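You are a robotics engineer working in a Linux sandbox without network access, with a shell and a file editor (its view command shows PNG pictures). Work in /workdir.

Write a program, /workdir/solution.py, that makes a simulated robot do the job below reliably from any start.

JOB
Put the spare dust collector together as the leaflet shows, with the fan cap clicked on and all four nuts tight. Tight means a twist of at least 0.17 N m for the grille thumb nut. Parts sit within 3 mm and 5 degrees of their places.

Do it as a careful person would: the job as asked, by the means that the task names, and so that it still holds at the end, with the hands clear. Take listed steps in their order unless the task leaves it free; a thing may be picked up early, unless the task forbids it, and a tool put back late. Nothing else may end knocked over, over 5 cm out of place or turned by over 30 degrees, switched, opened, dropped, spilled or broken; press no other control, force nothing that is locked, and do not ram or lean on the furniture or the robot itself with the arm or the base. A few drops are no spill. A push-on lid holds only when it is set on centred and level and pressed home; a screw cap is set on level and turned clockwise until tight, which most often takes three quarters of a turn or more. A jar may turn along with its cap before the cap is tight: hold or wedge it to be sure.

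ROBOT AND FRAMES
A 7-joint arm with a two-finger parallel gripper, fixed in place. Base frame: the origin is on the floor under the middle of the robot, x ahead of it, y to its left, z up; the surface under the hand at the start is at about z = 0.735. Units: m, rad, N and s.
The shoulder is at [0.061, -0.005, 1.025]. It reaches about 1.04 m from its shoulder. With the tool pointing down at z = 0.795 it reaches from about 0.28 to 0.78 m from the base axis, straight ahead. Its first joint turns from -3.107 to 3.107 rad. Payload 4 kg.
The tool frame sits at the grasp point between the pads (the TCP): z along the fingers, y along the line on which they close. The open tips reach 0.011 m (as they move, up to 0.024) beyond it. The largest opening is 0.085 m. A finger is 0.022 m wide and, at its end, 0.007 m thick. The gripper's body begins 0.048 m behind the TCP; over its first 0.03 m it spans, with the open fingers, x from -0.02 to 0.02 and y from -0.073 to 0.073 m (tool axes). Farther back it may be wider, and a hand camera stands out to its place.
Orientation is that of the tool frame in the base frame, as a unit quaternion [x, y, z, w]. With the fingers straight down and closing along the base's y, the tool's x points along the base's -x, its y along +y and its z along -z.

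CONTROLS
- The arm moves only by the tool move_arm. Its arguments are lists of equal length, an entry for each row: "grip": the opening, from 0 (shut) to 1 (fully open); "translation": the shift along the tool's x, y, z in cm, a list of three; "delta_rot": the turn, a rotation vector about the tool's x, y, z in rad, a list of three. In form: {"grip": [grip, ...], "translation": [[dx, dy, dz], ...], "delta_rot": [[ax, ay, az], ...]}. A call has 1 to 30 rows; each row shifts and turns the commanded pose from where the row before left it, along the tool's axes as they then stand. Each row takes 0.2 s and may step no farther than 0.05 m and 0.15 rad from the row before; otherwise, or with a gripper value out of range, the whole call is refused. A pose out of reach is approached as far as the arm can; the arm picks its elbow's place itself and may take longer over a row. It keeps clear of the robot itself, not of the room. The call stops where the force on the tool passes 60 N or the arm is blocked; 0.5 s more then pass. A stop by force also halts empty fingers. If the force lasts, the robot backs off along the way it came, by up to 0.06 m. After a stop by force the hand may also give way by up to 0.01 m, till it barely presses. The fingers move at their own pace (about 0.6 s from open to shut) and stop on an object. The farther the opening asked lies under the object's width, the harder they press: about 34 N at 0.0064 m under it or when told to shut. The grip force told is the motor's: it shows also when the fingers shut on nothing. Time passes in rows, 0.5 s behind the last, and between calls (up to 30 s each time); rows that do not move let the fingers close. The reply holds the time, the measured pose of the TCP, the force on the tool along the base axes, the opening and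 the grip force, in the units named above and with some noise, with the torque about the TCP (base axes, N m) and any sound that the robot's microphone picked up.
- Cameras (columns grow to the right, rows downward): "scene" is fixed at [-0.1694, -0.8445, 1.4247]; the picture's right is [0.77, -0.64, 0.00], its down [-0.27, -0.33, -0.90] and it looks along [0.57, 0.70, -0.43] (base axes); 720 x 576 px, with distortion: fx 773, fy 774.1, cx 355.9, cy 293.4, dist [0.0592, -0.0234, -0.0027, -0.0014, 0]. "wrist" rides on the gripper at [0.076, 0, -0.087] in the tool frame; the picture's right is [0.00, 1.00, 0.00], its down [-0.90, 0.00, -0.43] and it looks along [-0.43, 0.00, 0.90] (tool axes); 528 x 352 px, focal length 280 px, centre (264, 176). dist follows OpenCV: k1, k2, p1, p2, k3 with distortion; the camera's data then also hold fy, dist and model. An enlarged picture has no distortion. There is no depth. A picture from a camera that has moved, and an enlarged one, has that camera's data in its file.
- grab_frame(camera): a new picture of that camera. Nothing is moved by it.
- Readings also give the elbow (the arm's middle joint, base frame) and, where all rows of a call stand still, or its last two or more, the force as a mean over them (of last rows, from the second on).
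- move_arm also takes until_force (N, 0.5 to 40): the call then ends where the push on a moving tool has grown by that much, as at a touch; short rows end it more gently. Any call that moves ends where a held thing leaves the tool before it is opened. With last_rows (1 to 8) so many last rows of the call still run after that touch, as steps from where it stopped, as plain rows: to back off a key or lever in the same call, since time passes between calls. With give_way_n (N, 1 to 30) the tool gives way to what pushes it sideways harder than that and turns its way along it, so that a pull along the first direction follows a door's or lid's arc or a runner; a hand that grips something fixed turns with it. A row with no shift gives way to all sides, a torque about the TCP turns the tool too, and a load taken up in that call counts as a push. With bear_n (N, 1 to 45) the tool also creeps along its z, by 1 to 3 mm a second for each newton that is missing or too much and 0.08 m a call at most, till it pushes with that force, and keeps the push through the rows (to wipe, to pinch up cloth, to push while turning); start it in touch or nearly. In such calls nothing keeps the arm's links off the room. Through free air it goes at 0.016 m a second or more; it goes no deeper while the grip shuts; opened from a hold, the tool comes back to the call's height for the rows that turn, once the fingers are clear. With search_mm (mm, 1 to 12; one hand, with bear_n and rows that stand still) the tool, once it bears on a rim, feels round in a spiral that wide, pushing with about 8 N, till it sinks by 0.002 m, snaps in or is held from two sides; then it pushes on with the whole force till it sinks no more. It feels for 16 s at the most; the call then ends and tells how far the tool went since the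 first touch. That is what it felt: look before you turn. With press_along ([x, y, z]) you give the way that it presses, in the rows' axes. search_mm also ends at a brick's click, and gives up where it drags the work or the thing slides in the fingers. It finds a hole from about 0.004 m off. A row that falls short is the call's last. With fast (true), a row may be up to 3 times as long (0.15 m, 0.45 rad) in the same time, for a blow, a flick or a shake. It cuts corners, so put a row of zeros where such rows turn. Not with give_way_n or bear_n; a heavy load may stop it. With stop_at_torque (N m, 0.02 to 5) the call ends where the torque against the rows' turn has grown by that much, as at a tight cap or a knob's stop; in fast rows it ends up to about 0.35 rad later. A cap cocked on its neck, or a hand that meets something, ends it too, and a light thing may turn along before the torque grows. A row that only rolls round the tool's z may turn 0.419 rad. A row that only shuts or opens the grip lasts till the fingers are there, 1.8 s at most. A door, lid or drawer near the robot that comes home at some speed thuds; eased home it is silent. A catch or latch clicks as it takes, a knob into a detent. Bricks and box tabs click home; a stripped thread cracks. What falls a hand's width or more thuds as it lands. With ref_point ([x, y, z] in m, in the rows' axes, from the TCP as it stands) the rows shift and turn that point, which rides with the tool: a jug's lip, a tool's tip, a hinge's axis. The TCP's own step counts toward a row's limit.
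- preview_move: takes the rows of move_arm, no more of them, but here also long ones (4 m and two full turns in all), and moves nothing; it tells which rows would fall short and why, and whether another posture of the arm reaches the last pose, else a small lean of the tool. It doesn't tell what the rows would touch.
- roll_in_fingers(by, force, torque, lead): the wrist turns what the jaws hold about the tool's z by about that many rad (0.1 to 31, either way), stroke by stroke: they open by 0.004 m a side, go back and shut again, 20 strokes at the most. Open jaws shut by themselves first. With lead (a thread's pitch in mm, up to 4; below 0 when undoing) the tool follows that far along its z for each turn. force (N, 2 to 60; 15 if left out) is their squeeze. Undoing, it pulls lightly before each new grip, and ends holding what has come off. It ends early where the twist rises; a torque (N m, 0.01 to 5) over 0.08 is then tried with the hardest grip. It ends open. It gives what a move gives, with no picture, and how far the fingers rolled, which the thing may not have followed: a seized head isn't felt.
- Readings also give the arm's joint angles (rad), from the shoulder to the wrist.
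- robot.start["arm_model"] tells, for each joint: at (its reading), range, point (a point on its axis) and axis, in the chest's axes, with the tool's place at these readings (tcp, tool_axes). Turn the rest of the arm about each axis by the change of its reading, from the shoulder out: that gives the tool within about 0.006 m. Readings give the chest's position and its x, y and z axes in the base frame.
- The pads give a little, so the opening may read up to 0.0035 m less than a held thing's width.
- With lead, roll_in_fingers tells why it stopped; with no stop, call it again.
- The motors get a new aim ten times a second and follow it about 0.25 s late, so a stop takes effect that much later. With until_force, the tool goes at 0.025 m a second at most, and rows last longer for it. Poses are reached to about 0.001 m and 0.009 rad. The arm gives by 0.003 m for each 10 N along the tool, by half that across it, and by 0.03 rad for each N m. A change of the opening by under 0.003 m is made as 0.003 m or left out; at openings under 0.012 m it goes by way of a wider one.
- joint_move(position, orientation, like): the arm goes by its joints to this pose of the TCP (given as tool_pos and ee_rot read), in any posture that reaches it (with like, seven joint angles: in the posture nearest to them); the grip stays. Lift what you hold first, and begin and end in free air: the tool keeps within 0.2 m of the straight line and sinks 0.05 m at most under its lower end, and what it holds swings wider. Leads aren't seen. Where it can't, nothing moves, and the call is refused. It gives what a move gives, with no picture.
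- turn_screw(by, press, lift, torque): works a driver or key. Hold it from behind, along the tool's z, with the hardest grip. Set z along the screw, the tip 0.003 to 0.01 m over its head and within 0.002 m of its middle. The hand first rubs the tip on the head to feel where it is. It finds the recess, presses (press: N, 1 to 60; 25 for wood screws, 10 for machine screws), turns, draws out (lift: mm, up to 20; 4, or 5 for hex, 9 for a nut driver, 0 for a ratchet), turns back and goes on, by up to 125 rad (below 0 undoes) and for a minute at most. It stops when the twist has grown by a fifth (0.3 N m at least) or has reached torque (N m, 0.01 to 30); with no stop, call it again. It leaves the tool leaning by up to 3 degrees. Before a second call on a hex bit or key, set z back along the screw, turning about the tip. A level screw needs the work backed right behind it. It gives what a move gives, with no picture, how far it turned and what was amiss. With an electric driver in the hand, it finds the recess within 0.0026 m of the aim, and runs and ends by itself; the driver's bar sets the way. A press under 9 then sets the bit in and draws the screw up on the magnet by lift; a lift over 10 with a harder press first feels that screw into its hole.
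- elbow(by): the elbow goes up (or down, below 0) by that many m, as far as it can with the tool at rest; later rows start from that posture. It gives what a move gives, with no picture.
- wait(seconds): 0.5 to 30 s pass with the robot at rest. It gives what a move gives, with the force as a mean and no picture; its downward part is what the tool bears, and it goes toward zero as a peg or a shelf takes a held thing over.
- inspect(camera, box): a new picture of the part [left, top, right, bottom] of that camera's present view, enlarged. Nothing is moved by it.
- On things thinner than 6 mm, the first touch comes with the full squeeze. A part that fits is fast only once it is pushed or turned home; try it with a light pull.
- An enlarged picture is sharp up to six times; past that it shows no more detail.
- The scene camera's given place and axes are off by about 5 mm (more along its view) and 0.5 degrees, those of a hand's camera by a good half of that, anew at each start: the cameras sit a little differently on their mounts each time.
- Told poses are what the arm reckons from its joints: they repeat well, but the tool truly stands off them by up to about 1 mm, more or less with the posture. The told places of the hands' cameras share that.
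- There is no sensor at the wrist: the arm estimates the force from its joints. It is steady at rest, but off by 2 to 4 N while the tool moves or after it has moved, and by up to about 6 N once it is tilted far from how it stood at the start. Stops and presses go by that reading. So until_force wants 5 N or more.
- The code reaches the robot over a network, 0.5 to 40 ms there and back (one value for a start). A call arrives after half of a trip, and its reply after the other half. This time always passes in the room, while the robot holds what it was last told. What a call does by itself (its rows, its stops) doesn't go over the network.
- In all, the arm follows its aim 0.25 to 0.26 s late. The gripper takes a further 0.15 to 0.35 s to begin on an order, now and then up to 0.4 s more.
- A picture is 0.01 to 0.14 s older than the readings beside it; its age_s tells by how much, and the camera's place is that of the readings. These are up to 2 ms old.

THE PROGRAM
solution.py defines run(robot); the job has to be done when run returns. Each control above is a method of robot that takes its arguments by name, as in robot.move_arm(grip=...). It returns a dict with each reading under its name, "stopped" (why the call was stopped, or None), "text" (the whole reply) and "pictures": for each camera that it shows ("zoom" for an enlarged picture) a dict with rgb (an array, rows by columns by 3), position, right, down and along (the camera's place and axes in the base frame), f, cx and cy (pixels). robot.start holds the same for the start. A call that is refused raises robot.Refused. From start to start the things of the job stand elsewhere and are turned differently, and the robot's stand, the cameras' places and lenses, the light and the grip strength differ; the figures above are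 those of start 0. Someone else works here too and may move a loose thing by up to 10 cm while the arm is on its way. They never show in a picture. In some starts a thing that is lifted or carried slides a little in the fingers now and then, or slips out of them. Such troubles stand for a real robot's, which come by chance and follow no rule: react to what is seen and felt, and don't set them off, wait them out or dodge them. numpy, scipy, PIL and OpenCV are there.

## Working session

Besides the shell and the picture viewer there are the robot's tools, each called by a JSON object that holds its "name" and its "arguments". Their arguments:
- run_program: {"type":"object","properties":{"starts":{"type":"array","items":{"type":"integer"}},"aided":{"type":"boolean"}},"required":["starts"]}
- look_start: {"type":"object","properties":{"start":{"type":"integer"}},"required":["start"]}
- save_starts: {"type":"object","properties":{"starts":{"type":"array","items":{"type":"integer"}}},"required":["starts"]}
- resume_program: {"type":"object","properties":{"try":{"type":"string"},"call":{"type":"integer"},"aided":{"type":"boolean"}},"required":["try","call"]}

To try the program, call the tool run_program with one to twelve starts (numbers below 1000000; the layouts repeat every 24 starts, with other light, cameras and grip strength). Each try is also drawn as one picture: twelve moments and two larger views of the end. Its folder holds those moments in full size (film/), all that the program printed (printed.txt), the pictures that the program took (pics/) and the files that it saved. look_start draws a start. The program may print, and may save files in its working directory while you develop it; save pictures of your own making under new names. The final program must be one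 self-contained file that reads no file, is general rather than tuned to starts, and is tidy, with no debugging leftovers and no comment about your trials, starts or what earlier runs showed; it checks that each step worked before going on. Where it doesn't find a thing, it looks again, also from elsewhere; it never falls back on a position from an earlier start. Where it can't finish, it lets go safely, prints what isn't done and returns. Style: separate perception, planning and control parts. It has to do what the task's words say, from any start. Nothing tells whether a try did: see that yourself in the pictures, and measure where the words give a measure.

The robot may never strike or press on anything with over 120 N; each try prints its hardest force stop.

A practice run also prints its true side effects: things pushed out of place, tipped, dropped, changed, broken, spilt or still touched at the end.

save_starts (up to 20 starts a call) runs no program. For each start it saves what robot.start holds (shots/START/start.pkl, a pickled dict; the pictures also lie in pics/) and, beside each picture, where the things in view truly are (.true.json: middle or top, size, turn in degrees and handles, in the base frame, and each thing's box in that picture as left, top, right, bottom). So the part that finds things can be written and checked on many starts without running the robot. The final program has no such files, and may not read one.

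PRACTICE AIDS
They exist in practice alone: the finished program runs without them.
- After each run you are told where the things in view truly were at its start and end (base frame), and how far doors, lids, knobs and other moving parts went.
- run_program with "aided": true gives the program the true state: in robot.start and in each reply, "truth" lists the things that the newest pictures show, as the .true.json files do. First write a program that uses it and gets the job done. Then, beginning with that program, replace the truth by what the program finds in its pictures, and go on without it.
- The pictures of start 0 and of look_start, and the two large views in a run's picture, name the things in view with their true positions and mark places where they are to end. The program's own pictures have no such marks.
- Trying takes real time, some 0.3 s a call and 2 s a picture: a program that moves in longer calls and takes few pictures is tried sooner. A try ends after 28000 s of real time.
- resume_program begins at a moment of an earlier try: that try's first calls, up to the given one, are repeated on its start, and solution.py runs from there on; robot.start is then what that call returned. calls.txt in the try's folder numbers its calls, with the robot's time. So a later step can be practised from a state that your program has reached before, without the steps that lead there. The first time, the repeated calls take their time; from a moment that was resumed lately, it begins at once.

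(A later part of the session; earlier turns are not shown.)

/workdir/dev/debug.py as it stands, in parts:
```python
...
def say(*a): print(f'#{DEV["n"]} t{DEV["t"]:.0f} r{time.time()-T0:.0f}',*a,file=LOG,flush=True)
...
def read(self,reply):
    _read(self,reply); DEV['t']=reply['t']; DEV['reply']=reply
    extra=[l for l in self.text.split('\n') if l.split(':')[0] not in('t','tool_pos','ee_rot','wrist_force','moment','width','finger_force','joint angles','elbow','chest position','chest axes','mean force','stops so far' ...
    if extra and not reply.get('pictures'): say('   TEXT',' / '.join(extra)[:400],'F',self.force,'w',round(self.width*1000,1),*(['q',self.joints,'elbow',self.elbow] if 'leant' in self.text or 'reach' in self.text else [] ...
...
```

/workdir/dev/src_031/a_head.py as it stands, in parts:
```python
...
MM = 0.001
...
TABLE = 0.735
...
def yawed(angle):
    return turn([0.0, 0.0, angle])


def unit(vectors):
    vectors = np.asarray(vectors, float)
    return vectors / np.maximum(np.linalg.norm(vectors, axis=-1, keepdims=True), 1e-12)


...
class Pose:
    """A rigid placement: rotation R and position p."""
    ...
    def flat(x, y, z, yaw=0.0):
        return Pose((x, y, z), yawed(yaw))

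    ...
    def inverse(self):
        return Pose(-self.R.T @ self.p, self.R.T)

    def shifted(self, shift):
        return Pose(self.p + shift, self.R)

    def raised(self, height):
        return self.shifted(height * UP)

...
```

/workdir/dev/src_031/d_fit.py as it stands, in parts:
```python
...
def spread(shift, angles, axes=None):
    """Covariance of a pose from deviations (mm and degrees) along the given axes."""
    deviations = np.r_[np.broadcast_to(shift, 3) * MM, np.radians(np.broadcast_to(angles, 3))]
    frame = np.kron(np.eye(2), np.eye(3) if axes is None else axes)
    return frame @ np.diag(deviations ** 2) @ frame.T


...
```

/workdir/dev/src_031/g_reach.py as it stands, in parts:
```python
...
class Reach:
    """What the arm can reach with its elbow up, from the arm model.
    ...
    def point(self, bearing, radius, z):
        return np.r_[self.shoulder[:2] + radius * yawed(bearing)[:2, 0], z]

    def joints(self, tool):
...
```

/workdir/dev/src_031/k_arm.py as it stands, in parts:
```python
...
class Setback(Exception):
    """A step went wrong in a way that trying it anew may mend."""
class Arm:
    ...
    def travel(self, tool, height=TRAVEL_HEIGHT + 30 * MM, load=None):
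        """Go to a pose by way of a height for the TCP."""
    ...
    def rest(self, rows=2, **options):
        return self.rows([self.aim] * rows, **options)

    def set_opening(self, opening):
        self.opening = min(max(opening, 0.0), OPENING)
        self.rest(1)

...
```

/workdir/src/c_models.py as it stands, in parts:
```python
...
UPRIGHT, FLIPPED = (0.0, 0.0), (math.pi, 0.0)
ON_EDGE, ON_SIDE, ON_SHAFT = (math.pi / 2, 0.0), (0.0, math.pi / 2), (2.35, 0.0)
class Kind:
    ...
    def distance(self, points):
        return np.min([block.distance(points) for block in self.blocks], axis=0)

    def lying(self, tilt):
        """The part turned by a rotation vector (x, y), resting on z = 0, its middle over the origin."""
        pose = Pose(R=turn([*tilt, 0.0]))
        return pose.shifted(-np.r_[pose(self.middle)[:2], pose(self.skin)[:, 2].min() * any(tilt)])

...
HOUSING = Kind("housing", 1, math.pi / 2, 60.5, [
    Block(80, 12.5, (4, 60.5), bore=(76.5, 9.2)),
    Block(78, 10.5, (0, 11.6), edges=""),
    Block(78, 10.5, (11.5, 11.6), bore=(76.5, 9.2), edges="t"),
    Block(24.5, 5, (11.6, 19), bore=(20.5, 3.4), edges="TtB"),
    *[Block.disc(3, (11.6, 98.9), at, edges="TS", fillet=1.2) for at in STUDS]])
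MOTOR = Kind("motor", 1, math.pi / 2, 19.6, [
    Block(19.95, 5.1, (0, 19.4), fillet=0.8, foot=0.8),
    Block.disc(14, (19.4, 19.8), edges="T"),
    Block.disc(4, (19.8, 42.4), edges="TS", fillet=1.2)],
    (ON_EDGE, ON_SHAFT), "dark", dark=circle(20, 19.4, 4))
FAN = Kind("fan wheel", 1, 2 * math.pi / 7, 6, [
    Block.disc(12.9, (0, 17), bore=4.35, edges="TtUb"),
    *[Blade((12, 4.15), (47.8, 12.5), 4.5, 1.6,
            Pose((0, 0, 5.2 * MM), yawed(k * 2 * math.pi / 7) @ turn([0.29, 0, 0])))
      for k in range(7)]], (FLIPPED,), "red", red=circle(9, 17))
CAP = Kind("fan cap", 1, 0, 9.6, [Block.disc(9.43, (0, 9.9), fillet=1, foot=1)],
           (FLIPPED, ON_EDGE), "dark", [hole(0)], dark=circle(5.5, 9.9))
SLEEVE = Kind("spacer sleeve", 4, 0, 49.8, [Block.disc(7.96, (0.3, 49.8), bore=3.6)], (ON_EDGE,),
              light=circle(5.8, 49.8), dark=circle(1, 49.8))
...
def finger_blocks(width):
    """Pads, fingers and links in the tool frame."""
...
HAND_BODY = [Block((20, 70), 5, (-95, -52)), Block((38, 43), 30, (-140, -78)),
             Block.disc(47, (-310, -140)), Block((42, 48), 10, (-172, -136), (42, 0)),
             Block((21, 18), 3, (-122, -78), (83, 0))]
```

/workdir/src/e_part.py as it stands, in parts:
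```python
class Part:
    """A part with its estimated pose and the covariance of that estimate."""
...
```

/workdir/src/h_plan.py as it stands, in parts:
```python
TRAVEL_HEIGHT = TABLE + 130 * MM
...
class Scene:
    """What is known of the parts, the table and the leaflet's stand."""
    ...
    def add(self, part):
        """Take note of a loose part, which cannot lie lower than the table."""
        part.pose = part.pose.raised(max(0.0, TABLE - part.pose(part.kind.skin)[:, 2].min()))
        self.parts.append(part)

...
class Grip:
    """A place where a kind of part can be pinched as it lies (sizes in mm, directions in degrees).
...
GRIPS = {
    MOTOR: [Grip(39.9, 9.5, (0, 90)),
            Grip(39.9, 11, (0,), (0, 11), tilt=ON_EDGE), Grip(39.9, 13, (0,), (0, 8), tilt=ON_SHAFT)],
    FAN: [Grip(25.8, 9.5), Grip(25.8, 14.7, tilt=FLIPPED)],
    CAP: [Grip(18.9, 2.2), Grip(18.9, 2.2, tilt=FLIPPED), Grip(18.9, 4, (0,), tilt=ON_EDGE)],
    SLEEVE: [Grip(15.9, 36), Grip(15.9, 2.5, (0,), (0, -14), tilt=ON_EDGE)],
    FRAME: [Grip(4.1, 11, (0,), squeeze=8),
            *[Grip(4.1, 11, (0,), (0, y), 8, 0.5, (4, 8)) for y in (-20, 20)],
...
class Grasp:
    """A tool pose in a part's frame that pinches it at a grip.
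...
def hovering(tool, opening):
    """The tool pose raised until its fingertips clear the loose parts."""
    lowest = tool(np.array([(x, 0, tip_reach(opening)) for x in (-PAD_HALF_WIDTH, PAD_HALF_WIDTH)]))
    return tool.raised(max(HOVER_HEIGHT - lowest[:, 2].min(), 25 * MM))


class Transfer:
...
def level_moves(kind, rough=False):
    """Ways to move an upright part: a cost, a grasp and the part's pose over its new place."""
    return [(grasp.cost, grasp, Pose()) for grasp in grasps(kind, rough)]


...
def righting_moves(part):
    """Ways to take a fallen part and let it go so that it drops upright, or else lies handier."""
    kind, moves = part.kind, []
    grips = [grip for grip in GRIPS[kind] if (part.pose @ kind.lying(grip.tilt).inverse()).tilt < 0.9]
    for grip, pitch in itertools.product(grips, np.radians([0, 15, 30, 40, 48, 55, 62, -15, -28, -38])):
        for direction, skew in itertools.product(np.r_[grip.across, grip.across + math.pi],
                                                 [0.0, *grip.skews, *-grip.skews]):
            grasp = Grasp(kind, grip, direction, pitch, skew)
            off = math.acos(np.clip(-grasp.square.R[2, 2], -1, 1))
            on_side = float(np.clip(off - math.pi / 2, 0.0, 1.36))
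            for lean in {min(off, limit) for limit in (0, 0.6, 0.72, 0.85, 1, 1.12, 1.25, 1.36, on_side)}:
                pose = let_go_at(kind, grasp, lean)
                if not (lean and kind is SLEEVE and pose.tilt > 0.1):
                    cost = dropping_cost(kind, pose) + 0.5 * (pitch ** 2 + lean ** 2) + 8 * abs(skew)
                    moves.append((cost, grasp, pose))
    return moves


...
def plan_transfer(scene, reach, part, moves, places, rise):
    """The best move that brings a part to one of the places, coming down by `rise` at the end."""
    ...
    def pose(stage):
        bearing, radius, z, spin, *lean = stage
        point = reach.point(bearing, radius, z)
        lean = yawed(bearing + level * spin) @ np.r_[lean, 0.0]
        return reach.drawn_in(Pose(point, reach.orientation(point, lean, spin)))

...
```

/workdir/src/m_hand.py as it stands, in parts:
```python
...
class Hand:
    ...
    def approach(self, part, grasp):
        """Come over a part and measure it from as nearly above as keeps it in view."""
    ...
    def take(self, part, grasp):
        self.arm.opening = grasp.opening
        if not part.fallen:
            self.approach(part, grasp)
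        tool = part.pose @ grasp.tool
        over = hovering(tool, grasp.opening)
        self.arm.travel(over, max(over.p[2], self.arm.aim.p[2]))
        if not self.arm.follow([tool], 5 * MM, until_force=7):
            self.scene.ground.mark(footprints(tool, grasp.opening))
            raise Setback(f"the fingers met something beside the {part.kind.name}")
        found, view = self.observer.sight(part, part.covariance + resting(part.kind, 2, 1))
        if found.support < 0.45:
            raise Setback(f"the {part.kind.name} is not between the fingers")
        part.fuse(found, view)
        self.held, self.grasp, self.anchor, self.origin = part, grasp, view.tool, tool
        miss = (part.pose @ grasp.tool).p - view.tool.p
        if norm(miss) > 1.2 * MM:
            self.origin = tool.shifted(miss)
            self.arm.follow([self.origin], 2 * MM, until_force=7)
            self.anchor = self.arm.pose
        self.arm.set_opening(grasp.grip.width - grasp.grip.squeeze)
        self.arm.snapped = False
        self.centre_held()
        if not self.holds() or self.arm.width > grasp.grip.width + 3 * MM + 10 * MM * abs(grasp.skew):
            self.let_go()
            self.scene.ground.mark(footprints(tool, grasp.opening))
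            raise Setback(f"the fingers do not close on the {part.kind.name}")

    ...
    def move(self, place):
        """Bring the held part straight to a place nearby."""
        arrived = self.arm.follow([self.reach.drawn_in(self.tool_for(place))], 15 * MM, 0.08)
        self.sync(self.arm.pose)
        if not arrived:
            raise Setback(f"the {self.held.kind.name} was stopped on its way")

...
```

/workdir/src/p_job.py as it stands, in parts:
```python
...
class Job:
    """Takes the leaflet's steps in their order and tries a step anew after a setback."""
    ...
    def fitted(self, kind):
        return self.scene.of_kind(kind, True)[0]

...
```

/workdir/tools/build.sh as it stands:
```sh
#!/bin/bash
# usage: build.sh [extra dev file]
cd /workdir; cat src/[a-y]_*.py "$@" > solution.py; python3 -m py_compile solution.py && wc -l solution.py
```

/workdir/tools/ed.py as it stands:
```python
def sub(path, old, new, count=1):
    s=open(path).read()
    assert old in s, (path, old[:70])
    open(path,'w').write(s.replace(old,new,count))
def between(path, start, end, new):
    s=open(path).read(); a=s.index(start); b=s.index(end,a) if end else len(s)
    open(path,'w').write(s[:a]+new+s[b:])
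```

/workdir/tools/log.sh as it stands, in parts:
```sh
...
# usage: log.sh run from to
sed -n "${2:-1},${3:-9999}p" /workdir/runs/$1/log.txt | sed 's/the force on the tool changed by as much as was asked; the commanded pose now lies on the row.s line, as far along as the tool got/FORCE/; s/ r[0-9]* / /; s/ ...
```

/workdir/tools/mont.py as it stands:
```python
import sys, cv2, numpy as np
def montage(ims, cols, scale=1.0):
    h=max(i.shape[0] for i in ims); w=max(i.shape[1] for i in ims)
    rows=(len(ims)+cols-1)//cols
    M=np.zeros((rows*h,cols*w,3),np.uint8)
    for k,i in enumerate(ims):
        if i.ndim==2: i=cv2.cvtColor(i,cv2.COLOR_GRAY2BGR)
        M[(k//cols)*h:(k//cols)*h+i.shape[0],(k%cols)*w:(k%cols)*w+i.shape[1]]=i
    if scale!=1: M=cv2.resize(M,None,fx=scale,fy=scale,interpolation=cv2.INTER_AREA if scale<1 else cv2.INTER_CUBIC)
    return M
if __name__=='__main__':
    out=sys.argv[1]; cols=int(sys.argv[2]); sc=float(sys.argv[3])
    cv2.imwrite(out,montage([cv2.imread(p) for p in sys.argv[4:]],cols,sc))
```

View /workdir/view/a.png

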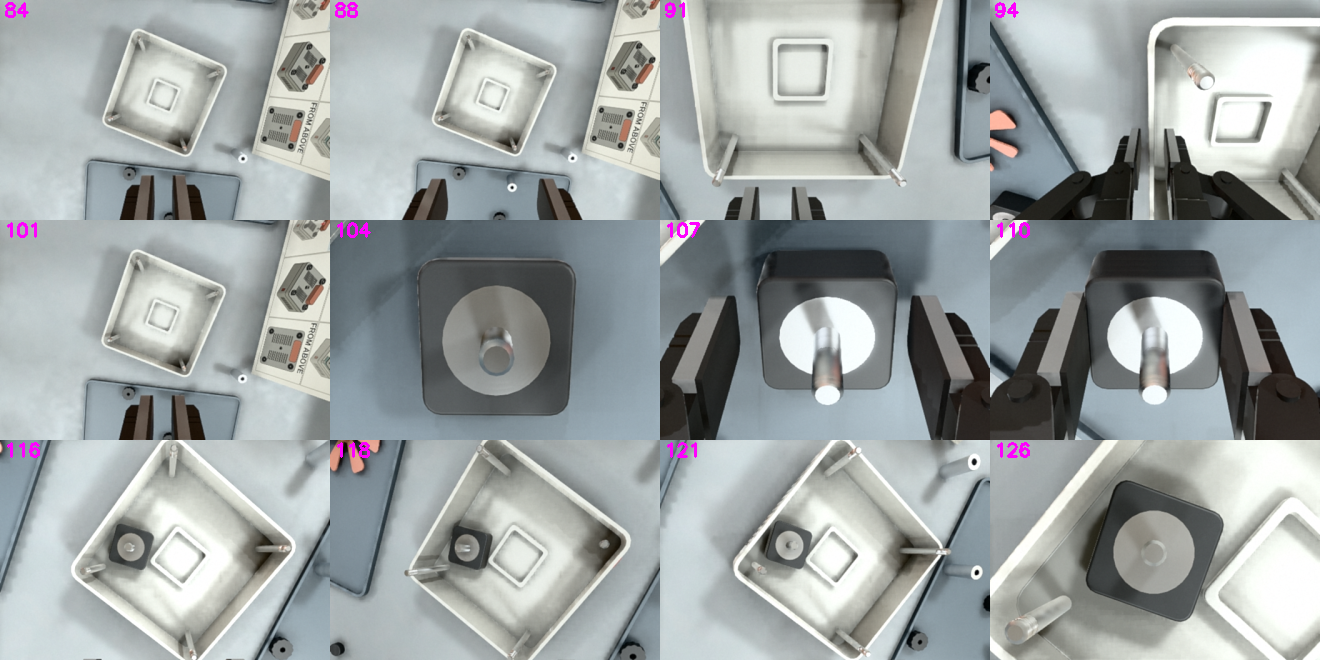

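```bash
cd /workdir; for d in runs/02[3-9]_* runs/03[013]_*; do [ -f $d/log.txt ] && awk '/ take .* from tilt/{k=$5" "$6} /left the tool|has left the fingers/{if(k!=""){print k; k=""}}' $d/log.txt; done | sed 's/ from//' | sort | uniq -c | sort -rn | tr '\n' ';'; echo; ls -d runs/02[3-9]_* runs/03[013]_* | wc -l
cat > tools/t_inside.py <<'E'
exec(open('/workdir/tools/dev.py').read())
# can a part that lies inside the housing be taken out?
name,N=sys.argv[1],int(sys.argv[2]); kind={'motor':MOTOR,'cap':CAP,'sleeve':SLEEVE,'fan':FAN}[name]
tilt={'up':UPRIGHT,'edge':ON_EDGE,'shaft':ON_SHAFT,'flip':FLIPPED}[sys.argv[3]]
st=pickle.load(open('shots/9/start.pkl','rb')); reach=Reach(st); rng=np.random.default_rng(1); ok=[]; t0=time.time()
while len(ok)<N:
    sc=Scene(); sc.ground.map[:]=0
    H=Pose.flat(*reach.point(0.2,rng.uniform(0.48,0.6),TABLE),rng.uniform(-3.14,3.14))
    items=[(HOUSING,H)]
    if kind is not MOTOR: items+=[(MOTOR,H.raised(0.0115))]
    if kind in (CAP,SLEEVE): items+=[(FAN,H.raised(0.0315)@Pose(R=yawed(rng.uniform(0,1))))]
    P=H@Pose.flat(*rng.uniform(-0.07,0.07,2),0.0118,rng.uniform(-3.14,3.14))@kind.lying(tilt)
    if np.abs(H.inverse()(P(kind.skin))[:,:2]).max()>0.0765 or any(k.distance(q.inverse()(P(kind.skin))).min()<0 or kind.distance(P.inverse()(q(k.skin))).min()<0 for k,q in items): continue
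    sc.parts=[Part(k,q,spread(1,1)) for k,q in items]
    for q in sc.parts: q.fitted=True
    part=Part(kind,P,spread(1,1)); sc.parts.append(part)
    places=[Pose.flat(*reach.point(-0.5,0.5,TABLE),k*math.pi/6) for k in range(12)]
    T=plan_transfer(sc,reach,part,righting_moves(part) if part.fallen else level_moves(kind,True),places,0.06)
    ok.append(T is not None)
print(name,sys.argv[3],sum(ok),'/',N,'%.0fs'%(time.time()-t0))
E
export OMP_NUM_THREADS=1 OPENBLAS_NUM_THREADS=1; (timeout 500 python3 tools/t_inside.py motor up 10; timeout 200 python3 tools/t_inside.py motor edge 6) & (timeout 300 python3 tools/t_inside.py cap up 8;  timeout 200 python3 tools/t_inside.py sleeve edge 8; timeout 100 python3 tools/t_inside.py sleeve up 6); wait
```

```text
      7 fan wheel;      6 wrist rest;      4 spacer sleeve;      4 motor;      4 filter frame;      1 filter;
65Traceback (most recent call last):
Traceback (most recent call last):
  File "/workdir/tools/t_inside.py", line 3, in <module>
    name,N=sys.argv[1],int(sys.argv[2]); kind={'motor':MOTOR,'cap':CAP,'sleeve':SLEEVE,'fan':FAN}[name]
                       ~~~^^^^^^^^^^^^^
  File "/workdir/tools/t_inside.py", line 3, in <module>
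    name,N=sys.argv[1],int(sys.argv[2]); kind={'motor':MOTOR,'cap':CAP,'sleeve':SLEEVE,'fan':FAN}[name]
                       ~~~^^^^^^^^^^^^^
ValueError: invalid literal for int() with base 10: 'up'
ValueError: invalid literal for int() with base 10: 'up'
Traceback (most recent call last):
  File "/workdir/tools/t_inside.py", line 3, in <module>
    name,N=sys.argv[1],int(sys.argv[2]); kind={'motor':MOTOR,'cap':CAP,'sleeve':SLEEVE,'fan':FAN}[name]
                       ~~~^^^^^^^^^^^^^
ValueError: invalid literal for int() with base 10: 'edge'
Traceback (most recent call last):
  File "/workdir/tools/t_inside.py", line 3, in <module>
    name,N=sys.argv[1],int(sys.argv[2]); kind={'motor':MOTOR,'cap':CAP,'sleeve':SLEEVE,'fan':FAN}[name]
                       ~~~^^^^^^^^^^^^^
ValueError: invalid literal for int() with base 10: 'edge'
Traceback (most recent call last):
  File "/workdir/tools/t_inside.py", line 3, in <module>
    name,N=sys.argv[1],int(sys.argv[2]); kind={'motor':MOTOR,'cap':CAP,'sleeve':SLEEVE,'fan':FAN}[name]
                       ~~~^^^^^^^^^^^^^
ValueError: invalid literal for int() with base 10: 'up'
```

```bash
cd /workdir; export OMP_NUM_THREADS=1 OPENBLAS_NUM_THREADS=1; (timeout 300 python3 tools/t_inside.py motor 10 up; timeout 200 python3 tools/t_inside.py motor 6 edge) 2>&1 | tail -4 & (timeout 200 python3 tools/t_inside.py cap 8 up;  timeout 200 python3 tools/t_inside.py sleeve 8 edge; timeout 100 python3 tools/t_inside.py sleeve 6 up) 2>&1 | tail -4; wait
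```

```text
motor up 1 / 10 4s
motor edge 0 / 6 1s
cap up 1 / 8 22s
sleeve edge 0 / 8 1s
sleeve up 4 / 6 12s
```

```bash
cd /workdir; rm -rf dev/src_034; cp -r src dev/src_034; python3 - <<'E'
exec(open('tools/ed.py').read())
sub('src/h_plan.py','''    MOTOR: [Grip(39.9, 9.5, (0, 90)),
            Grip(39.9, 11, (0,), (0, 11), tilt=ON_EDGE), Grip(39.9, 13, (0,), (0, 8), tilt=ON_SHAFT)],
''','''    MOTOR: [Grip(39.9, 9.5, (0, 90)), Grip(8, 29, squeeze=8, cost=0.6),
            Grip(39.9, 11, (0,), (0, 11), tilt=ON_EDGE), Grip(39.9, 13, (0,), (0, 8), tilt=ON_SHAFT),
            Grip(19.4, 28, (90,), (0, 11.5), 4, 0.6, (8, 15), ON_EDGE)],
''')
sub('src/h_plan.py','''    SLEEVE: [Grip(15.9, 36), Grip(15.9, 2.5, (0,), (0, -14), tilt=ON_EDGE)],
''','''    SLEEVE: [Grip(15.9, 36), Grip(15.9, 2.5, (0,), (0, -14), tilt=ON_EDGE),
             Grip(49.8, 4, (90,), cost=0.6, skews=(8,), tilt=ON_EDGE)],
''')
sub('src/h_plan.py','''                    moves.append((cost, grasp, pose))
''','''                    moves.append((grip.cost + cost, grasp, pose))
''')
sub('src/m_hand.py','''        if not part.fallen:
            self.approach(part, grasp)
        tool = part.pose @ grasp.tool
        over = hovering(tool, grasp.opening)
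        self.arm.travel(over, max(over.p[2], self.arm.aim.p[2]))
''','''        height = TRAVEL_HEIGHT + 30 * MM
        if not part.fallen:
            self.approach(part, grasp)
            height = self.arm.aim.p[2]
        tool = part.pose @ grasp.tool
        over = hovering(tool, grasp.opening)
        self.arm.travel(over, max(over.p[2], height))
''')
E
export OMP_NUM_THREADS=1 OPENBLAS_NUM_THREADS=1; (timeout 300 python3 tools/t_inside.py motor 14 up; timeout 200 python3 tools/t_inside.py motor 12 edge; timeout 100 python3 tools/t_inside.py motor 8 shaft) 2>&1 | tail -4 & (timeout 200 python3 tools/t_inside.py sleeve 16 edge) 2>&1 | tail -4; wait
```

```text
sleeve edge 0 / 16 5s
motor up 14 / 14 15s
motor edge 9 / 12 5s
motor shaft 3 / 8 3s
```

```bash
cd /workdir; cat > tools/t_dbg.py <<'E'
exec(open('/workdir/tools/dev.py').read())
H=Pose.flat(0.55,0,TABLE,0); items=[(HOUSING,H),(MOTOR,H.raised(0.0115)),(FAN,H.raised(0.0315))]
for x,y in ((-0.066,0),(-0.058,0),(-0.064,0.015)):
  P=H@Pose.flat(x,y,0.0118,0)@SLEEVE.lying(ON_EDGE)
  g=GRIPS[SLEEVE][2]
  for pitch in (0,15,22,30,40):
    for d in (math.pi/2,-math.pi/2):
        G=Grasp(SLEEVE,g,d,math.radians(pitch)); tool=P@G.tool
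        if pitch and tool.R[0,2]>0: continue
        out=[]
        for k,q in items+[(SLEEVE,P)]:
            skin=(tool.inverse()@q)(k.skin)
            out.append('%s f%s b%s'%(k.name[:3],[round(b.distance(skin).min()*1000) for b in finger_blocks(G.opening)[::2]],[round(b.distance(skin).min()*1000-6) for b in HAND_BODY[:2]]))
        print(x,y,pitch,out[0],out[2]); break
E
python3 tools/t_dbg.py
```

```text
-0.066 0 0 hou f[3, 6, -4, -5] b[-16, 16] fan f[15, 22, 19, 23] b[42, 62]
-0.066 0 15 hou f[2, 7, 4, -5] b[-14, 18] fan f[13, 19, 13, 17] b[34, 50]
-0.066 0 22 hou f[1, 8, 8, -5] b[-8, 21] fan f[11, 17, 11, 15] b[28, 43]
-0.066 0 30 hou f[1, 10, 12, -3] b[-1, 26] fan f[9, 15, 7, 11] b[20, 33]
-0.066 0 40 hou f[0, 11, 12, 2] b[7, 28] fan f[5, 13, 5, 7] b[11, 21]
-0.058 0 0 hou f[11, 13, 3, -5] b[-16, 16] fan f[9, 15, 17, 19] b[41, 61]
-0.058 0 15 hou f[9, 13, 11, -4] b[-8, 21] fan f[6, 13, 13, 15] b[31, 50]
-0.058 0 22 hou f[8, 13, 12, -1] b[-2, 25] fan f[5, 12, 12, 13] b[26, 43]
-0.058 0 30 hou f[8, 13, 12, 3] b[7, 31] fan f[4, 11, 10, 11] b[20, 34]
-0.058 0 40 hou f[8, 13, 13, 9] b[7, 24] fan f[2, 10, 8, 9] b[11, 24]
-0.064 0.015 0 hou f[5, 8, -3, 3] b[-16, 10] fan f[8, 13, 17, 21] b[42, 62]
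-0.064 0.015 15 hou f[3, 9, 5, 10] b[-13, 13] fan f[6, 11, 13, 16] b[33, 50]
-0.064 0.015 22 hou f[2, 10, 10, 10] b[-6, 16] fan f[5, 10, 10, 14] b[27, 43]
-0.064 0.015 30 hou f[3, 12, 15, 10] b[1, 21] fan f[3, 8, 6, 10] b[20, 33]
-0.064 0.015 40 hou f[2, 13, 21, 11] b[-1, 17] fan f[0, 5, 3, 6] b[11, 21]
```

```bash
cd /workdir; python3 - <<'E'
exec(open('tools/ed.py').read())
sub('src/h_plan.py','''             Grip(49.8, 4, (90,), cost=0.6, skews=(8,), tilt=ON_EDGE)],
''','''             *[Grip(49.8, 2.5, (90,), (x, 0), cost=0.6, tilt=ON_EDGE) for x in (-8, -4, 0, 4, 8)]],
''')
s=open('tools/t_inside.py').read()
s=s.replace("    if np.abs(H.inverse()(P(kind.skin))[:,:2]).max()>0.0765 or","    if len(sys.argv)>4: P=H@Pose.flat(rng.choice([-1,1])*rng.uniform(0.0882,0.095),rng.uniform(-0.05,0.05),0,rng.uniform(-0.1,0.1))@kind.lying(tilt)\n    if (len(sys.argv)==4 and np.abs(H.inverse()(P(kind.skin))[:,:2]).max()>0.0765) or")
open('tools/t_inside.py','w').write(s)
E
export OMP_NUM_THREADS=1 OPENBLAS_NUM_THREADS=1; (timeout 300 python3 tools/t_inside.py sleeve 20 edge outside) 2>&1 | tail -4 & (timeout 300 python3 tools/t_inside.py sleeve 20 edge) 2>&1 | tail -4; wait
```

```text
sleeve edge 15 / 20 9s
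sleeve edge 0 / 20 10s
```

```bash
cd /workdir; cat > dev/dropsmall.py <<'E'
# ---- dev harness: let small parts fall over the housing, then let the job recover ----
_measure=Job.measure_seat
DROPPED=set()
def measure_seat(self,seat):
    part=self.hand.held
    if part is not None and part.kind not in DROPPED:
        DROPPED.add(part.kind)
        rng=np.random.default_rng(int(abs(self.arm.joints.sum())*1e6))
        way={MOTOR:rng.uniform(10,85),FAN:rng.uniform(10,100),SLEEVE:rng.uniform(20,60)}[part.kind]*MM
        to=self.hand.origin.p-part.middle if part.kind is not SLEEVE else part.middle-self.fitted(HOUSING).middle
        off=unit(to*(1,1,0))*way
        self.hand.move(part.pose.shifted(off))
        say('DROP',part.kind.name,self.fitted(HOUSING).pose.inverse()(part.middle)*1000)
        self.arm.set_opening(self.arm.width+12*MM); self.arm.rest(4)
        raise Setback('dropped on purpose')
    return _measure(self,seat)
Job.measure_seat=measure_seat
_leaflet=leaflet
def leaflet(): return [s for s in _leaflet() if s.kind in (MOTOR,FAN,SLEEVE)][:3]
E
tools/build.sh dev/debug.py dev/dropsmall.py
```

```text
2449 solution.py
```

{"name": "run_program", "arguments": {"starts": [216,217,218,219,221,222,223,227], "aided": true}}

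```text
start 216: the program ran to its end; ended at 400 s after 220 calls; force stops 0; side effects: none; picture: runs/035_start216/film.png
truly, at the start (base frame, m): dust collector housing middle [0.65, 0.175, 0.784], turned -173.0 degrees; fan motor middle [0.539, 0.423, 0.76], turned -89.0 degrees; fan wheel middle [0.656, 0.455, 0.747], turned -35.0 degrees; spacer sleeve middle [0.708, 0.003, 0.764], turned 108.0 degrees; spacer sleeve middle [0.727, -0.074, 0.764], turned 99.0 degrees; spacer sleeve middle [0.726, 0.304, 0.76], turned 115.0 degrees; spacer sleeve middle [0.614, -0.155, 0.764], turned 71.0 degrees; filter frame middle [0.681, 0.615, 0.75], turned -89.0 degrees; pleated filter middle [0.539, 0.615, 0.747], turned 1.0 degrees; pleated filter middle [0.519, -0.131, 0.747], turned -38.0 degrees; slotted grille middle [0.745, -0.202, 0.756], turned -169.0 degrees; wrist rest middle [0.751, 0.449, 0.751], turned -89.0 degrees; fan cap middle [0.502, 0.568, 0.744], turned 144.0 degrees; grille thumb nut middle [0.578, 0.016, 0.746], turned -92.0 degrees; grille thumb nut middle [0.597, -0.05, 0.746], turned 73.0 degrees; grille thumb nut middle [0.522, 0.017, 0.746], turned -92.0 degrees
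truly, at the end (base frame, m): dust collector housing middle [0.65, 0.175, 0.784], turned -173.0 degrees; fan motor middle [0.636, 0.195, 0.763], turned 81.0 degrees; fan wheel middle [0.656, 0.455, 0.747], turned -35.0 degrees; spacer sleeve middle [0.708, 0.003, 0.764], turned 108.0 degrees; spacer sleeve middle [0.727, -0.074, 0.764], turned 99.0 degrees; spacer sleeve middle [0.726, 0.304, 0.76], turned 115.0 degrees; spacer sleeve middle [0.614, -0.155, 0.764], turned 71.0 degrees; filter frame middle [0.681, 0.615, 0.75], turned -89.0 degrees; pleated filter middle [0.539, 0.615, 0.747], turned 1.0 degrees; pleated filter middle [0.519, -0.131, 0.747], turned -38.0 degrees; slotted grille middle [0.745, -0.202, 0.756], turned -169.0 degrees; wrist rest middle [0.751, 0.449, 0.751], turned -89.0 degrees; fan cap middle [0.502, 0.568, 0.744], turned 144.0 degrees; grille thumb nut middle [0.578, 0.016, 0.746], turned -92.0 degrees; grille thumb nut middle [0.597, -0.05, 0.746], turned 73.0 degrees; grille thumb nut middle [0.522, 0.017, 0.746], turned -92.0 degrees
Stopped: no motor was found.
Not done: motor, fan wheel, spacer sleeve.

start 217: the program ran to its end; ended at 317 s after 233 calls; force stops 0; side effects: none; picture: runs/035_start217/film.png
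truly, at the start (base frame, m): dust collector housing middle [0.555, 0.133, 0.784], turned 137.0 degrees; fan motor middle [0.444, 0.389, 0.757], turned 31.0 degrees; fan wheel middle [0.679, 0.379, 0.747], turned -90.0 degrees; spacer sleeve middle [0.718, 0.066, 0.76], turned 23.0 degrees; spacer sleeve middle [0.687, -0.14, 0.764], turned -46.0 degrees; spacer sleeve middle [0.736, 0.157, 0.76], turned 2.0 degrees; spacer sleeve middle [0.582, -0.232, 0.764], turned -132.0 degrees; filter frame middle [0.695, 0.548, 0.75], turned -90.0 degrees; pleated filter middle [0.553, 0.55, 0.747], turned 0.0 degrees; pleated filter middle [0.52, -0.274, 0.747], turned 0.0 degrees; slotted grille middle [0.695, -0.248, 0.756], turned -90.0 degrees; wrist rest middle [0.763, 0.382, 0.751], turned -90.0 degrees; fan cap middle [0.443, 0.525, 0.74], turned -137.0 degrees; grille thumb nut middle [0.593, -0.058, 0.746], turned 127.0 degrees; grille thumb nut middle [0.741, -0.102, 0.746], turned 116.0 degrees; grille thumb nut middle [0.537, -0.048, 0.746], turned -90.0 degrees
truly, at the end (base frame, m): dust collector housing middle [0.555, 0.133, 0.784], turned 137.0 degrees; fan motor middle [0.555, 0.133, 0.768], turned -43.0 degrees; fan wheel middle [0.571, 0.195, 0.783], turned 88.0 degrees; spacer sleeve middle [0.718, 0.066, 0.76], turned 23.0 degrees; spacer sleeve middle [0.687, -0.14, 0.764], turned -46.0 degrees; spacer sleeve middle [0.736, 0.157, 0.76], turned 2.0 degrees; spacer sleeve middle [0.582, -0.232, 0.764], turned -132.0 degrees; filter frame middle [0.695, 0.548, 0.75], turned -90.0 degrees; pleated filter middle [0.553, 0.55, 0.747], turned 0.0 degrees; pleated filter middle [0.52, -0.274, 0.747], turned 0.0 degrees; slotted grille middle [0.695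, -0.248, 0.756], turned -90.0 degrees; wrist rest middle [0.763, 0.382, 0.751], turned -90.0 degrees; fan cap middle [0.443, 0.525, 0.74], turned -137.0 degrees; grille thumb nut middle [0.593, -0.058, 0.746], turned 127.0 degrees; grille thumb nut middle [0.741, -0.102, 0.746], turned 116.0 degrees; grille thumb nut middle [0.537, -0.048, 0.746], turned -90.0 degrees
Stopped: the fan wheel cannot be taken.
Not done: fan wheel, spacer sleeve.

start 218: the program ran to its end; ended at 584 s after 408 calls; force stops 0; side effects: none; picture: runs/035_start218/film.png
truly, at the start (base frame, m): dust collector housing middle [0.567, 0.167, 0.784], turned 174.0 degrees; fan motor middle [0.537, 0.488, 0.76], turned -1.0 degrees; fan wheel middle [0.679, 0.379, 0.748], turned -90.0 degrees; spacer sleeve middle [0.705, 0.008, 0.76], turned 166.0 degrees; spacer sleeve middle [0.747, -0.13, 0.764], turned 175.0 degrees; spacer sleeve middle [0.781, 0.078, 0.76], turned -62.0 degrees; spacer sleeve middle [0.711, -0.139, 0.764], turned -32.0 degrees; filter frame middle [0.695, 0.548, 0.75], turned -90.0 degrees; pleated filter middle [0.42, 0.322, 0.743], turned -139.0 degrees; pleated filter middle [0.553, -0.265, 0.747], turned 0.0 degrees; slotted grille middle [0.706, -0.272, 0.756], turned 107.0 degrees; wrist rest middle [0.763, 0.382, 0.751], turned -90.0 degrees; fan cap middle [0.548, 0.547, 0.744], turned -149.0 degrees; grille thumb nut middle [0.593, -0.048, 0.746], turned -90.0 degrees; grille thumb nut middle [0.593, -0.106, 0.746], turned -90.0 degrees; grille thumb nut middle [0.392, -0.024, 0.742], turned 128.0 degrees
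truly, at the end (base frame, m): dust collector housing middle [0.567, 0.167, 0.784], turned 174.0 degrees; fan motor middle [0.567, 0.168, 0.768], turned 84.0 degrees; fan wheel middle [0.567, 0.169, 0.774], turned 124.0 degrees; spacer sleeve middle [0.705, 0.008, 0.76], turned 166.0 degrees; spacer sleeve middle [0.5, 0.114, 0.771], turned -110.0 degrees; spacer sleeve middle [0.781, 0.078, 0.76], turned -62.0 degrees; spacer sleeve middle [0.711, -0.139, 0.764], turned -32.0 degrees; filter frame middle [0.695, 0.548, 0.75], turned -90.0 degrees; pleated filter middle [0.42, 0.322, 0.743], turned -139.0 degrees; pleated filter middle [0.553, -0.265, 0.747], turned 0.0 degrees; slotted grille middle [0.706, -0.272, 0.756], turned 107.0 degrees; wrist rest middle [0.763, 0.382, 0.751], turned -90.0 degrees; fan cap middle [0.548, 0.547, 0.744], turned -149.0 degrees; grille thumb nut middle [0.593, -0.048, 0.746], turned -90.0 degrees; grille thumb nut middle [0.593, -0.106, 0.746], turned -90.0 degrees; grille thumb nut middle [0.387, -0.026, 0.742], turned 124.0 degrees
The dust collector is assembled.

start 219: the program ran to its end; ended at 497 s after 324 calls; force stops 0; side effects: none; picture: runs/035_start219/film.png
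truly, at the start (base frame, m): dust collector housing middle [0.618, 0.128, 0.784], turned -164.0 degrees; fan motor middle [0.554, 0.551, 0.76], turned -45.0 degrees; fan wheel middle [0.651, 0.396, 0.748], turned 174.0 degrees; spacer sleeve middle [0.729, 0.005, 0.76], turned -39.0 degrees; spacer sleeve middle [0.626, -0.185, 0.764], turned 111.0 degrees; spacer sleeve middle [0.761, -0.036, 0.764], turned -133.0 degrees; spacer sleeve middle [0.776, -0.079, 0.764], turned -175.0 degrees; filter frame middle [0.695, 0.548, 0.75], turned -90.0 degrees; pleated filter middle [0.439, 0.353, 0.743], turned 157.0 degrees; pleated filter middle [0.531, -0.29, 0.747], turned 13.0 degrees; slotted grille middle [0.752, -0.255, 0.756], turned -86.0 degrees; wrist rest middle [0.763, 0.382, 0.751], turned -90.0 degrees; fan cap middle [0.441, 0.537, 0.74], turned 38.0 degrees; grille thumb nut middle [0.593, -0.048, 0.746], turned -90.0 degrees; grille thumb nut middle [0.746, -0.137, 0.746], turned 131.0 degrees; grille thumb nut middle [0.523, -0.21, 0.746], turned -146.0 degrees
truly, at the end (base frame, m): dust collector housing middle [0.618, 0.128, 0.784], turned -164.0 degrees; fan motor middle [0.619, 0.128, 0.768], turned -74.0 degrees; fan wheel middle [0.618, 0.129, 0.774], turned 145.0 degrees; spacer sleeve middle [0.576, 0.053, 0.771], turned -30.0 degrees; spacer sleeve middle [0.626, -0.185, 0.764], turned 111.0 degrees; spacer sleeve middle [0.761, -0.036, 0.764], turned -133.0 degrees; spacer sleeve middle [0.776, -0.079, 0.764], turned -175.0 degrees; filter frame middle [0.695, 0.548, 0.75], turned -90.0 degrees; pleated filter middle [0.439, 0.353, 0.743], turned 157.0 degrees; pleated filter middle [0.531, -0.29, 0.747], turned 13.0 degrees; slotted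 grille middle [0.752, -0.255, 0.756], turned -86.0 degrees; wrist rest middle [0.763, 0.382, 0.751], turned -90.0 degrees; fan cap middle [0.441, 0.537, 0.74], turned 38.0 degrees; grille thumb nut middle [0.593, -0.048, 0.746], turned -90.0 degrees; grille thumb nut middle [0.746, -0.137, 0.746], turned 131.0 degrees; grille thumb nut middle [0.523, -0.21, 0.746], turned -146.0 degrees
The dust collector is assembled.

start 221: the program ran to its end; ended at 460 s after 252 calls; force stops 0; side effects: none; picture: runs/035_start221/film.png
truly, at the start (base frame, m): dust collector housing middle [0.638, 0.111, 0.784], turned -17.0 degrees; fan motor middle [0.338, 0.408, 0.757], turned -126.0 degrees; fan wheel middle [0.625, 0.327, 0.747], turned -101.0 degrees; spacer sleeve middle [0.773, 0.107, 0.76], turned 170.0 degrees; spacer sleeve middle [0.589, -0.179, 0.764], turned 52.0 degrees; spacer sleeve middle [0.771, -0.081, 0.764], turned 73.0 degrees; spacer sleeve middle [0.691, -0.144, 0.764], turned 167.0 degrees; filter frame middle [0.695, 0.498, 0.75], turned -90.0 degrees; pleated filter middle [0.562, 0.513, 0.747], turned 15.0 degrees; pleated filter middle [0.562, -0.29, 0.747], turned -80.0 degrees; slotted grille middle [0.732, -0.315, 0.756], turned 79.0 degrees; wrist rest middle [0.763, 0.332, 0.751], turned -90.0 degrees; fan cap middle [0.347, 0.271, 0.74], turned -57.0 degrees; grille thumb nut middle [0.593, -0.098, 0.746], turned -90.0 degrees; grille thumb nut middle [0.596, -0.217, 0.746], turned -179.0 degrees; grille thumb nut middle [0.382, -0.307, 0.742], turned 180.0 degrees
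truly, at the end (base frame, m): dust collector housing middle [0.638, 0.111, 0.784], turned -17.0 degrees; fan motor middle [0.621, 0.143, 0.763], turned -43.0 degrees; fan wheel middle [0.625, 0.327, 0.747], turned -101.0 degrees; spacer sleeve middle [0.773, 0.107, 0.76], turned 170.0 degrees; spacer sleeve middle [0.589, -0.179, 0.764], turned 52.0 degrees; spacer sleeve middle [0.771, -0.081, 0.764], turned 73.0 degrees; spacer sleeve middle [0.691, -0.144, 0.764], turned 167.0 degrees; filter frame middle [0.695, 0.498, 0.75], turned -90.0 degrees; pleated filter middle [0.562, 0.513, 0.747], turned 15.0 degrees; pleated filter middle [0.562, -0.29, 0.747], turned -80.0 degrees; slotted grille middle [0.732, -0.315, 0.756], turned 79.0 degrees; wrist rest middle [0.763, 0.332, 0.751], turned -90.0 degrees; fan cap middle [0.347, 0.271, 0.74], turned -57.0 degrees; grille thumb nut middle [0.593, -0.098, 0.746], turned -90.0 degrees; grille thumb nut middle [0.596, -0.217, 0.746], turned -179.0 degrees; grille thumb nut middle [0.382, -0.307, 0.742], turned 180.0 degrees
Stopped: no motor was found.
Not done: motor, fan wheel, spacer sleeve.

start 222: the program ran to its end; ended at 386 s after 259 calls; force stops 0; side effects: none; picture: runs/035_start222/film.png
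truly, at the start (base frame, m): dust collector housing middle [0.643, 0.08, 0.784], turned 146.0 degrees; fan motor middle [0.41, 0.28, 0.757], turned -7.0 degrees; fan wheel middle [0.679, 0.329, 0.747], turned -90.0 degrees; spacer sleeve middle [0.776, -0.111, 0.764], turned -136.0 degrees; spacer sleeve middle [0.684, -0.159, 0.764], turned -169.0 degrees; spacer sleeve middle [0.65, -0.083, 0.764], turned 124.0 degrees; spacer sleeve middle [0.73, -0.147, 0.764], turned 84.0 degrees; filter frame middle [0.695, 0.498, 0.75], turned -90.0 degrees; pleated filter middle [0.57, 0.456, 0.747], turned -13.0 degrees; pleated filter middle [0.565, -0.337, 0.747], turned -158.0 degrees; slotted grille middle [0.728, -0.322, 0.756], turned -157.0 degrees; wrist rest middle [0.763, 0.332, 0.751], turned -90.0 degrees; fan cap middle [0.428, 0.47, 0.74], turned -141.0 degrees; grille thumb nut middle [0.593, -0.098, 0.746], turned -90.0 degrees; grille thumb nut middle [0.593, -0.156, 0.746], turned -90.0 degrees; grille thumb nut middle [0.546, -0.196, 0.746], turned 10.0 degrees
truly, at the end (base frame, m): dust collector housing middle [0.643, 0.08, 0.784], turned 146.0 degrees; fan motor middle [0.643, 0.08, 0.768], turned -125.0 degrees; fan wheel middle [0.642, 0.079, 0.775], turned -111.0 degrees; spacer sleeve middle [0.776, -0.111, 0.764], turned -136.0 degrees; spacer sleeve middle [0.557, 0.064, 0.771], turned -62.0 degrees; spacer sleeve middle [0.65, -0.083, 0.764], turned 124.0 degrees; spacer sleeve middle [0.73, -0.147, 0.764], turned 84.0 degrees; filter frame middle [0.695, 0.498, 0.75], turned -90.0 degrees; pleated filter middle [0.57, 0.456, 0.747], turned -13.0 degrees; pleated filter middle [0.565, -0.337, 0.747], turned -158.0 degrees; slotted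 grille middle [0.728, -0.322, 0.756], turned -157.0 degrees; wrist rest middle [0.763, 0.332, 0.751], turned -90.0 degrees; fan cap middle [0.428, 0.47, 0.74], turned -141.0 degrees; grille thumb nut middle [0.593, -0.098, 0.746], turned -90.0 degrees; grille thumb nut middle [0.593, -0.156, 0.746], turned -90.0 degrees; grille thumb nut middle [0.546, -0.196, 0.746], turned 10.0 degrees
The dust collector is assembled.

start 223: the program ran to its end; ended at 356 s after 239 calls; force stops 0; side effects: none; picture: runs/035_start223/film.png
truly, at the start (base frame, m): dust collector housing middle [0.58, 0.161, 0.784], turned -89.0 degrees; fan motor middle [0.382, 0.378, 0.757], turned 1.0 degrees; fan wheel middle [0.679, 0.379, 0.747], turned -90.0 degrees; spacer sleeve middle [0.597, 0.032, 0.76], turned 43.0 degrees; spacer sleeve middle [0.592, -0.152, 0.764], turned -141.0 degrees; spacer sleeve middle [0.728, 0.184, 0.76], turned -47.0 degrees; spacer sleeve middle [0.691, -0.16, 0.764], turned 173.0 degrees; filter frame middle [0.695, 0.548, 0.75], turned -90.0 degrees; pleated filter middle [0.553, 0.55, 0.747], turned 0.0 degrees; pleated filter middle [0.522, -0.276, 0.747], turned -5.0 degrees; slotted grille middle [0.664, -0.271, 0.756], turned -95.0 degrees; wrist rest middle [0.763, 0.382, 0.751], turned -90.0 degrees; fan cap middle [0.452, 0.343, 0.74], turned 64.0 degrees; grille thumb nut middle [0.507, 0.004, 0.742], turned 32.0 degrees; grille thumb nut middle [0.697, -0.11, 0.746], turned -180.0 degrees; grille thumb nut middle [0.548, -0.183, 0.746], turned -5.0 degrees
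truly, at the end (base frame, m): dust collector housing middle [0.58, 0.161, 0.784], turned -89.0 degrees; fan motor middle [0.58, 0.161, 0.767], turned 91.0 degrees; fan wheel middle [0.581, 0.16, 0.774], turned 15.0 degrees; spacer sleeve middle [0.642, 0.102, 0.771], turned 118.0 degrees; spacer sleeve middle [0.592, -0.152, 0.764], turned -141.0 degrees; spacer sleeve middle [0.728, 0.184, 0.76], turned -47.0 degrees; spacer sleeve middle [0.691, -0.16, 0.764], turned 173.0 degrees; filter frame middle [0.695, 0.548, 0.75], turned -90.0 degrees; pleated filter middle [0.553, 0.55, 0.747], turned 0.0 degrees; pleated filter middle [0.522, -0.276, 0.747], turned -5.0 degrees; slotted grille middle [0.664, -0.271, 0.756], turned -95.0 degrees; wrist rest middle [0.763, 0.382, 0.751], turned -90.0 degrees; fan cap middle [0.452, 0.343, 0.74], turned 64.0 degrees; grille thumb nut middle [0.507, 0.004, 0.742], turned 32.0 degrees; grille thumb nut middle [0.697, -0.11, 0.746], turned -180.0 degrees; grille thumb nut middle [0.548, -0.183, 0.746], turned -5.0 degrees
The dust collector is assembled.

start 227: the program ran to its end; ended at 450 s after 292 calls; force stops 0; side effects: none; picture: runs/035_start227/film.png
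truly, at the start (base frame, m): dust collector housing middle [0.604, 0.233, 0.784], turned -96.0 degrees; fan motor middle [0.395, 0.457, 0.757], turned -82.0 degrees; fan wheel middle [0.67, 0.42, 0.747], turned 14.0 degrees; spacer sleeve middle [0.612, 0.097, 0.76], turned 21.0 degrees; spacer sleeve middle [0.616, -0.056, 0.764], turned 102.0 degrees; spacer sleeve middle [0.734, 0.165, 0.76], turned -174.0 degrees; spacer sleeve middle [0.724, -0.064, 0.764], turned 124.0 degrees; filter frame middle [0.695, 0.598, 0.75], turned -90.0 degrees; pleated filter middle [0.539, 0.567, 0.747], turned 150.0 degrees; pleated filter middle [0.507, -0.188, 0.747], turned -179.0 degrees; slotted grille middle [0.753, -0.215, 0.756], turned 179.0 degrees; wrist rest middle [0.763, 0.432, 0.751], turned -90.0 degrees; fan cap middle [0.429, 0.372, 0.74], turned -176.0 degrees; grille thumb nut middle [0.58, 0.01, 0.746], turned 122.0 degrees; grille thumb nut middle [0.582, -0.061, 0.746], turned -91.0 degrees; grille thumb nut middle [0.536, -0.014, 0.746], turned 176.0 degrees
truly, at the end (base frame, m): dust collector housing middle [0.603, 0.232, 0.784], turned -96.0 degrees; fan motor middle [0.603, 0.232, 0.768], turned 83.0 degrees; fan wheel middle [0.603, 0.23, 0.774], turned -45.0 degrees; spacer sleeve middle [0.656, 0.165, 0.771], turned 63.0 degrees; spacer sleeve middle [0.616, -0.056, 0.764], turned 102.0 degrees; spacer sleeve middle [0.734, 0.165, 0.76], turned -174.0 degrees; spacer sleeve middle [0.724, -0.064, 0.764], turned 124.0 degrees; filter frame middle [0.695, 0.598, 0.75], turned -90.0 degrees; pleated filter middle [0.539, 0.567, 0.747], turned 150.0 degrees; pleated filter middle [0.507, -0.188, 0.747], turned -179.0 degrees; slotted grille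 middle [0.753, -0.215, 0.756], turned 179.0 degrees; wrist rest middle [0.763, 0.432, 0.751], turned -90.0 degrees; fan cap middle [0.429, 0.372, 0.74], turned -176.0 degrees; grille thumb nut middle [0.58, 0.01, 0.746], turned 122.0 degrees; grille thumb nut middle [0.582, -0.061, 0.746], turned -91.0 degrees; grille thumb nut middle [0.536, -0.014, 0.746], turned 176.0 degrees
The dust collector is assembled.
```

```bash
cd /workdir
for s in 216 221 217; do echo "== $s"; grep -h "DROP\|examine\|trace \|take .* from tilt" runs/035_start$s/log.txt | sed 's/ r[0-9]* / /; s/ at \[.*//; s/  */ /g' | awk '/DROP/{f=1} f' | cut -c1-150 | head -7; ls runs/035_start$s/loc*.pkl | xargs -n1 basename | head -3 | tr '\n' ' '; echo; done
```

```text
== 216
#62 t102 DROP motor [ 18.83 -65.03 132.06]
#75 t116 trace False 0 motor near [623.56 236.72 866.95] TRUE [636. 195. 28.] foot -7 yaw 81.0 tilt 133
loc071.pkl 
== 221
#65 t110 DROP motor [-68.69 34.92 133.13]
#84 t144 examine 0.00 motor mid [615.88 135.32 19.71] y44 t135 TRUE [621. 143. 28.] foot -7 yaw -43.0 tilt 134
#90 t151 examine 0.00 motor mid [611.77 141.93 19.71] y-138 t135 TRUE [621. 143. 28.] foot -7 yaw -43.0 tilt 134
#90 t151 trace False 0 motor near [582.93 164.8 868.09] TRUE [621. 143. 28.] foot -7 yaw -43.0 tilt 134
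loc074.pkl 
== 217
#63 t99 DROP motor [ 50.49 -21.98 131.47]
#82 t130 examine 0.95 motor mid [532.11 183.23 32.11] y49 t0 TRUE [532. 183. 33.] foot 11 yaw 49.0 tilt 0
#82 t130 trace True 0 motor near [532.81 183.6 866.44] 
#88 t139 take motor from tilt 0 pitch 4 skew 0
#102 t158 take motor from tilt 0 pitch 0 skew 0
#121 t181 take fan wheel from tilt 0 pitch 4 skew 0
#126 t188 DROP fan wheel [ 4.69 -10.62 117.03]
loc072.pkl loc135.pkl loc151.pkl xargs: basename: terminated by signal 13
```

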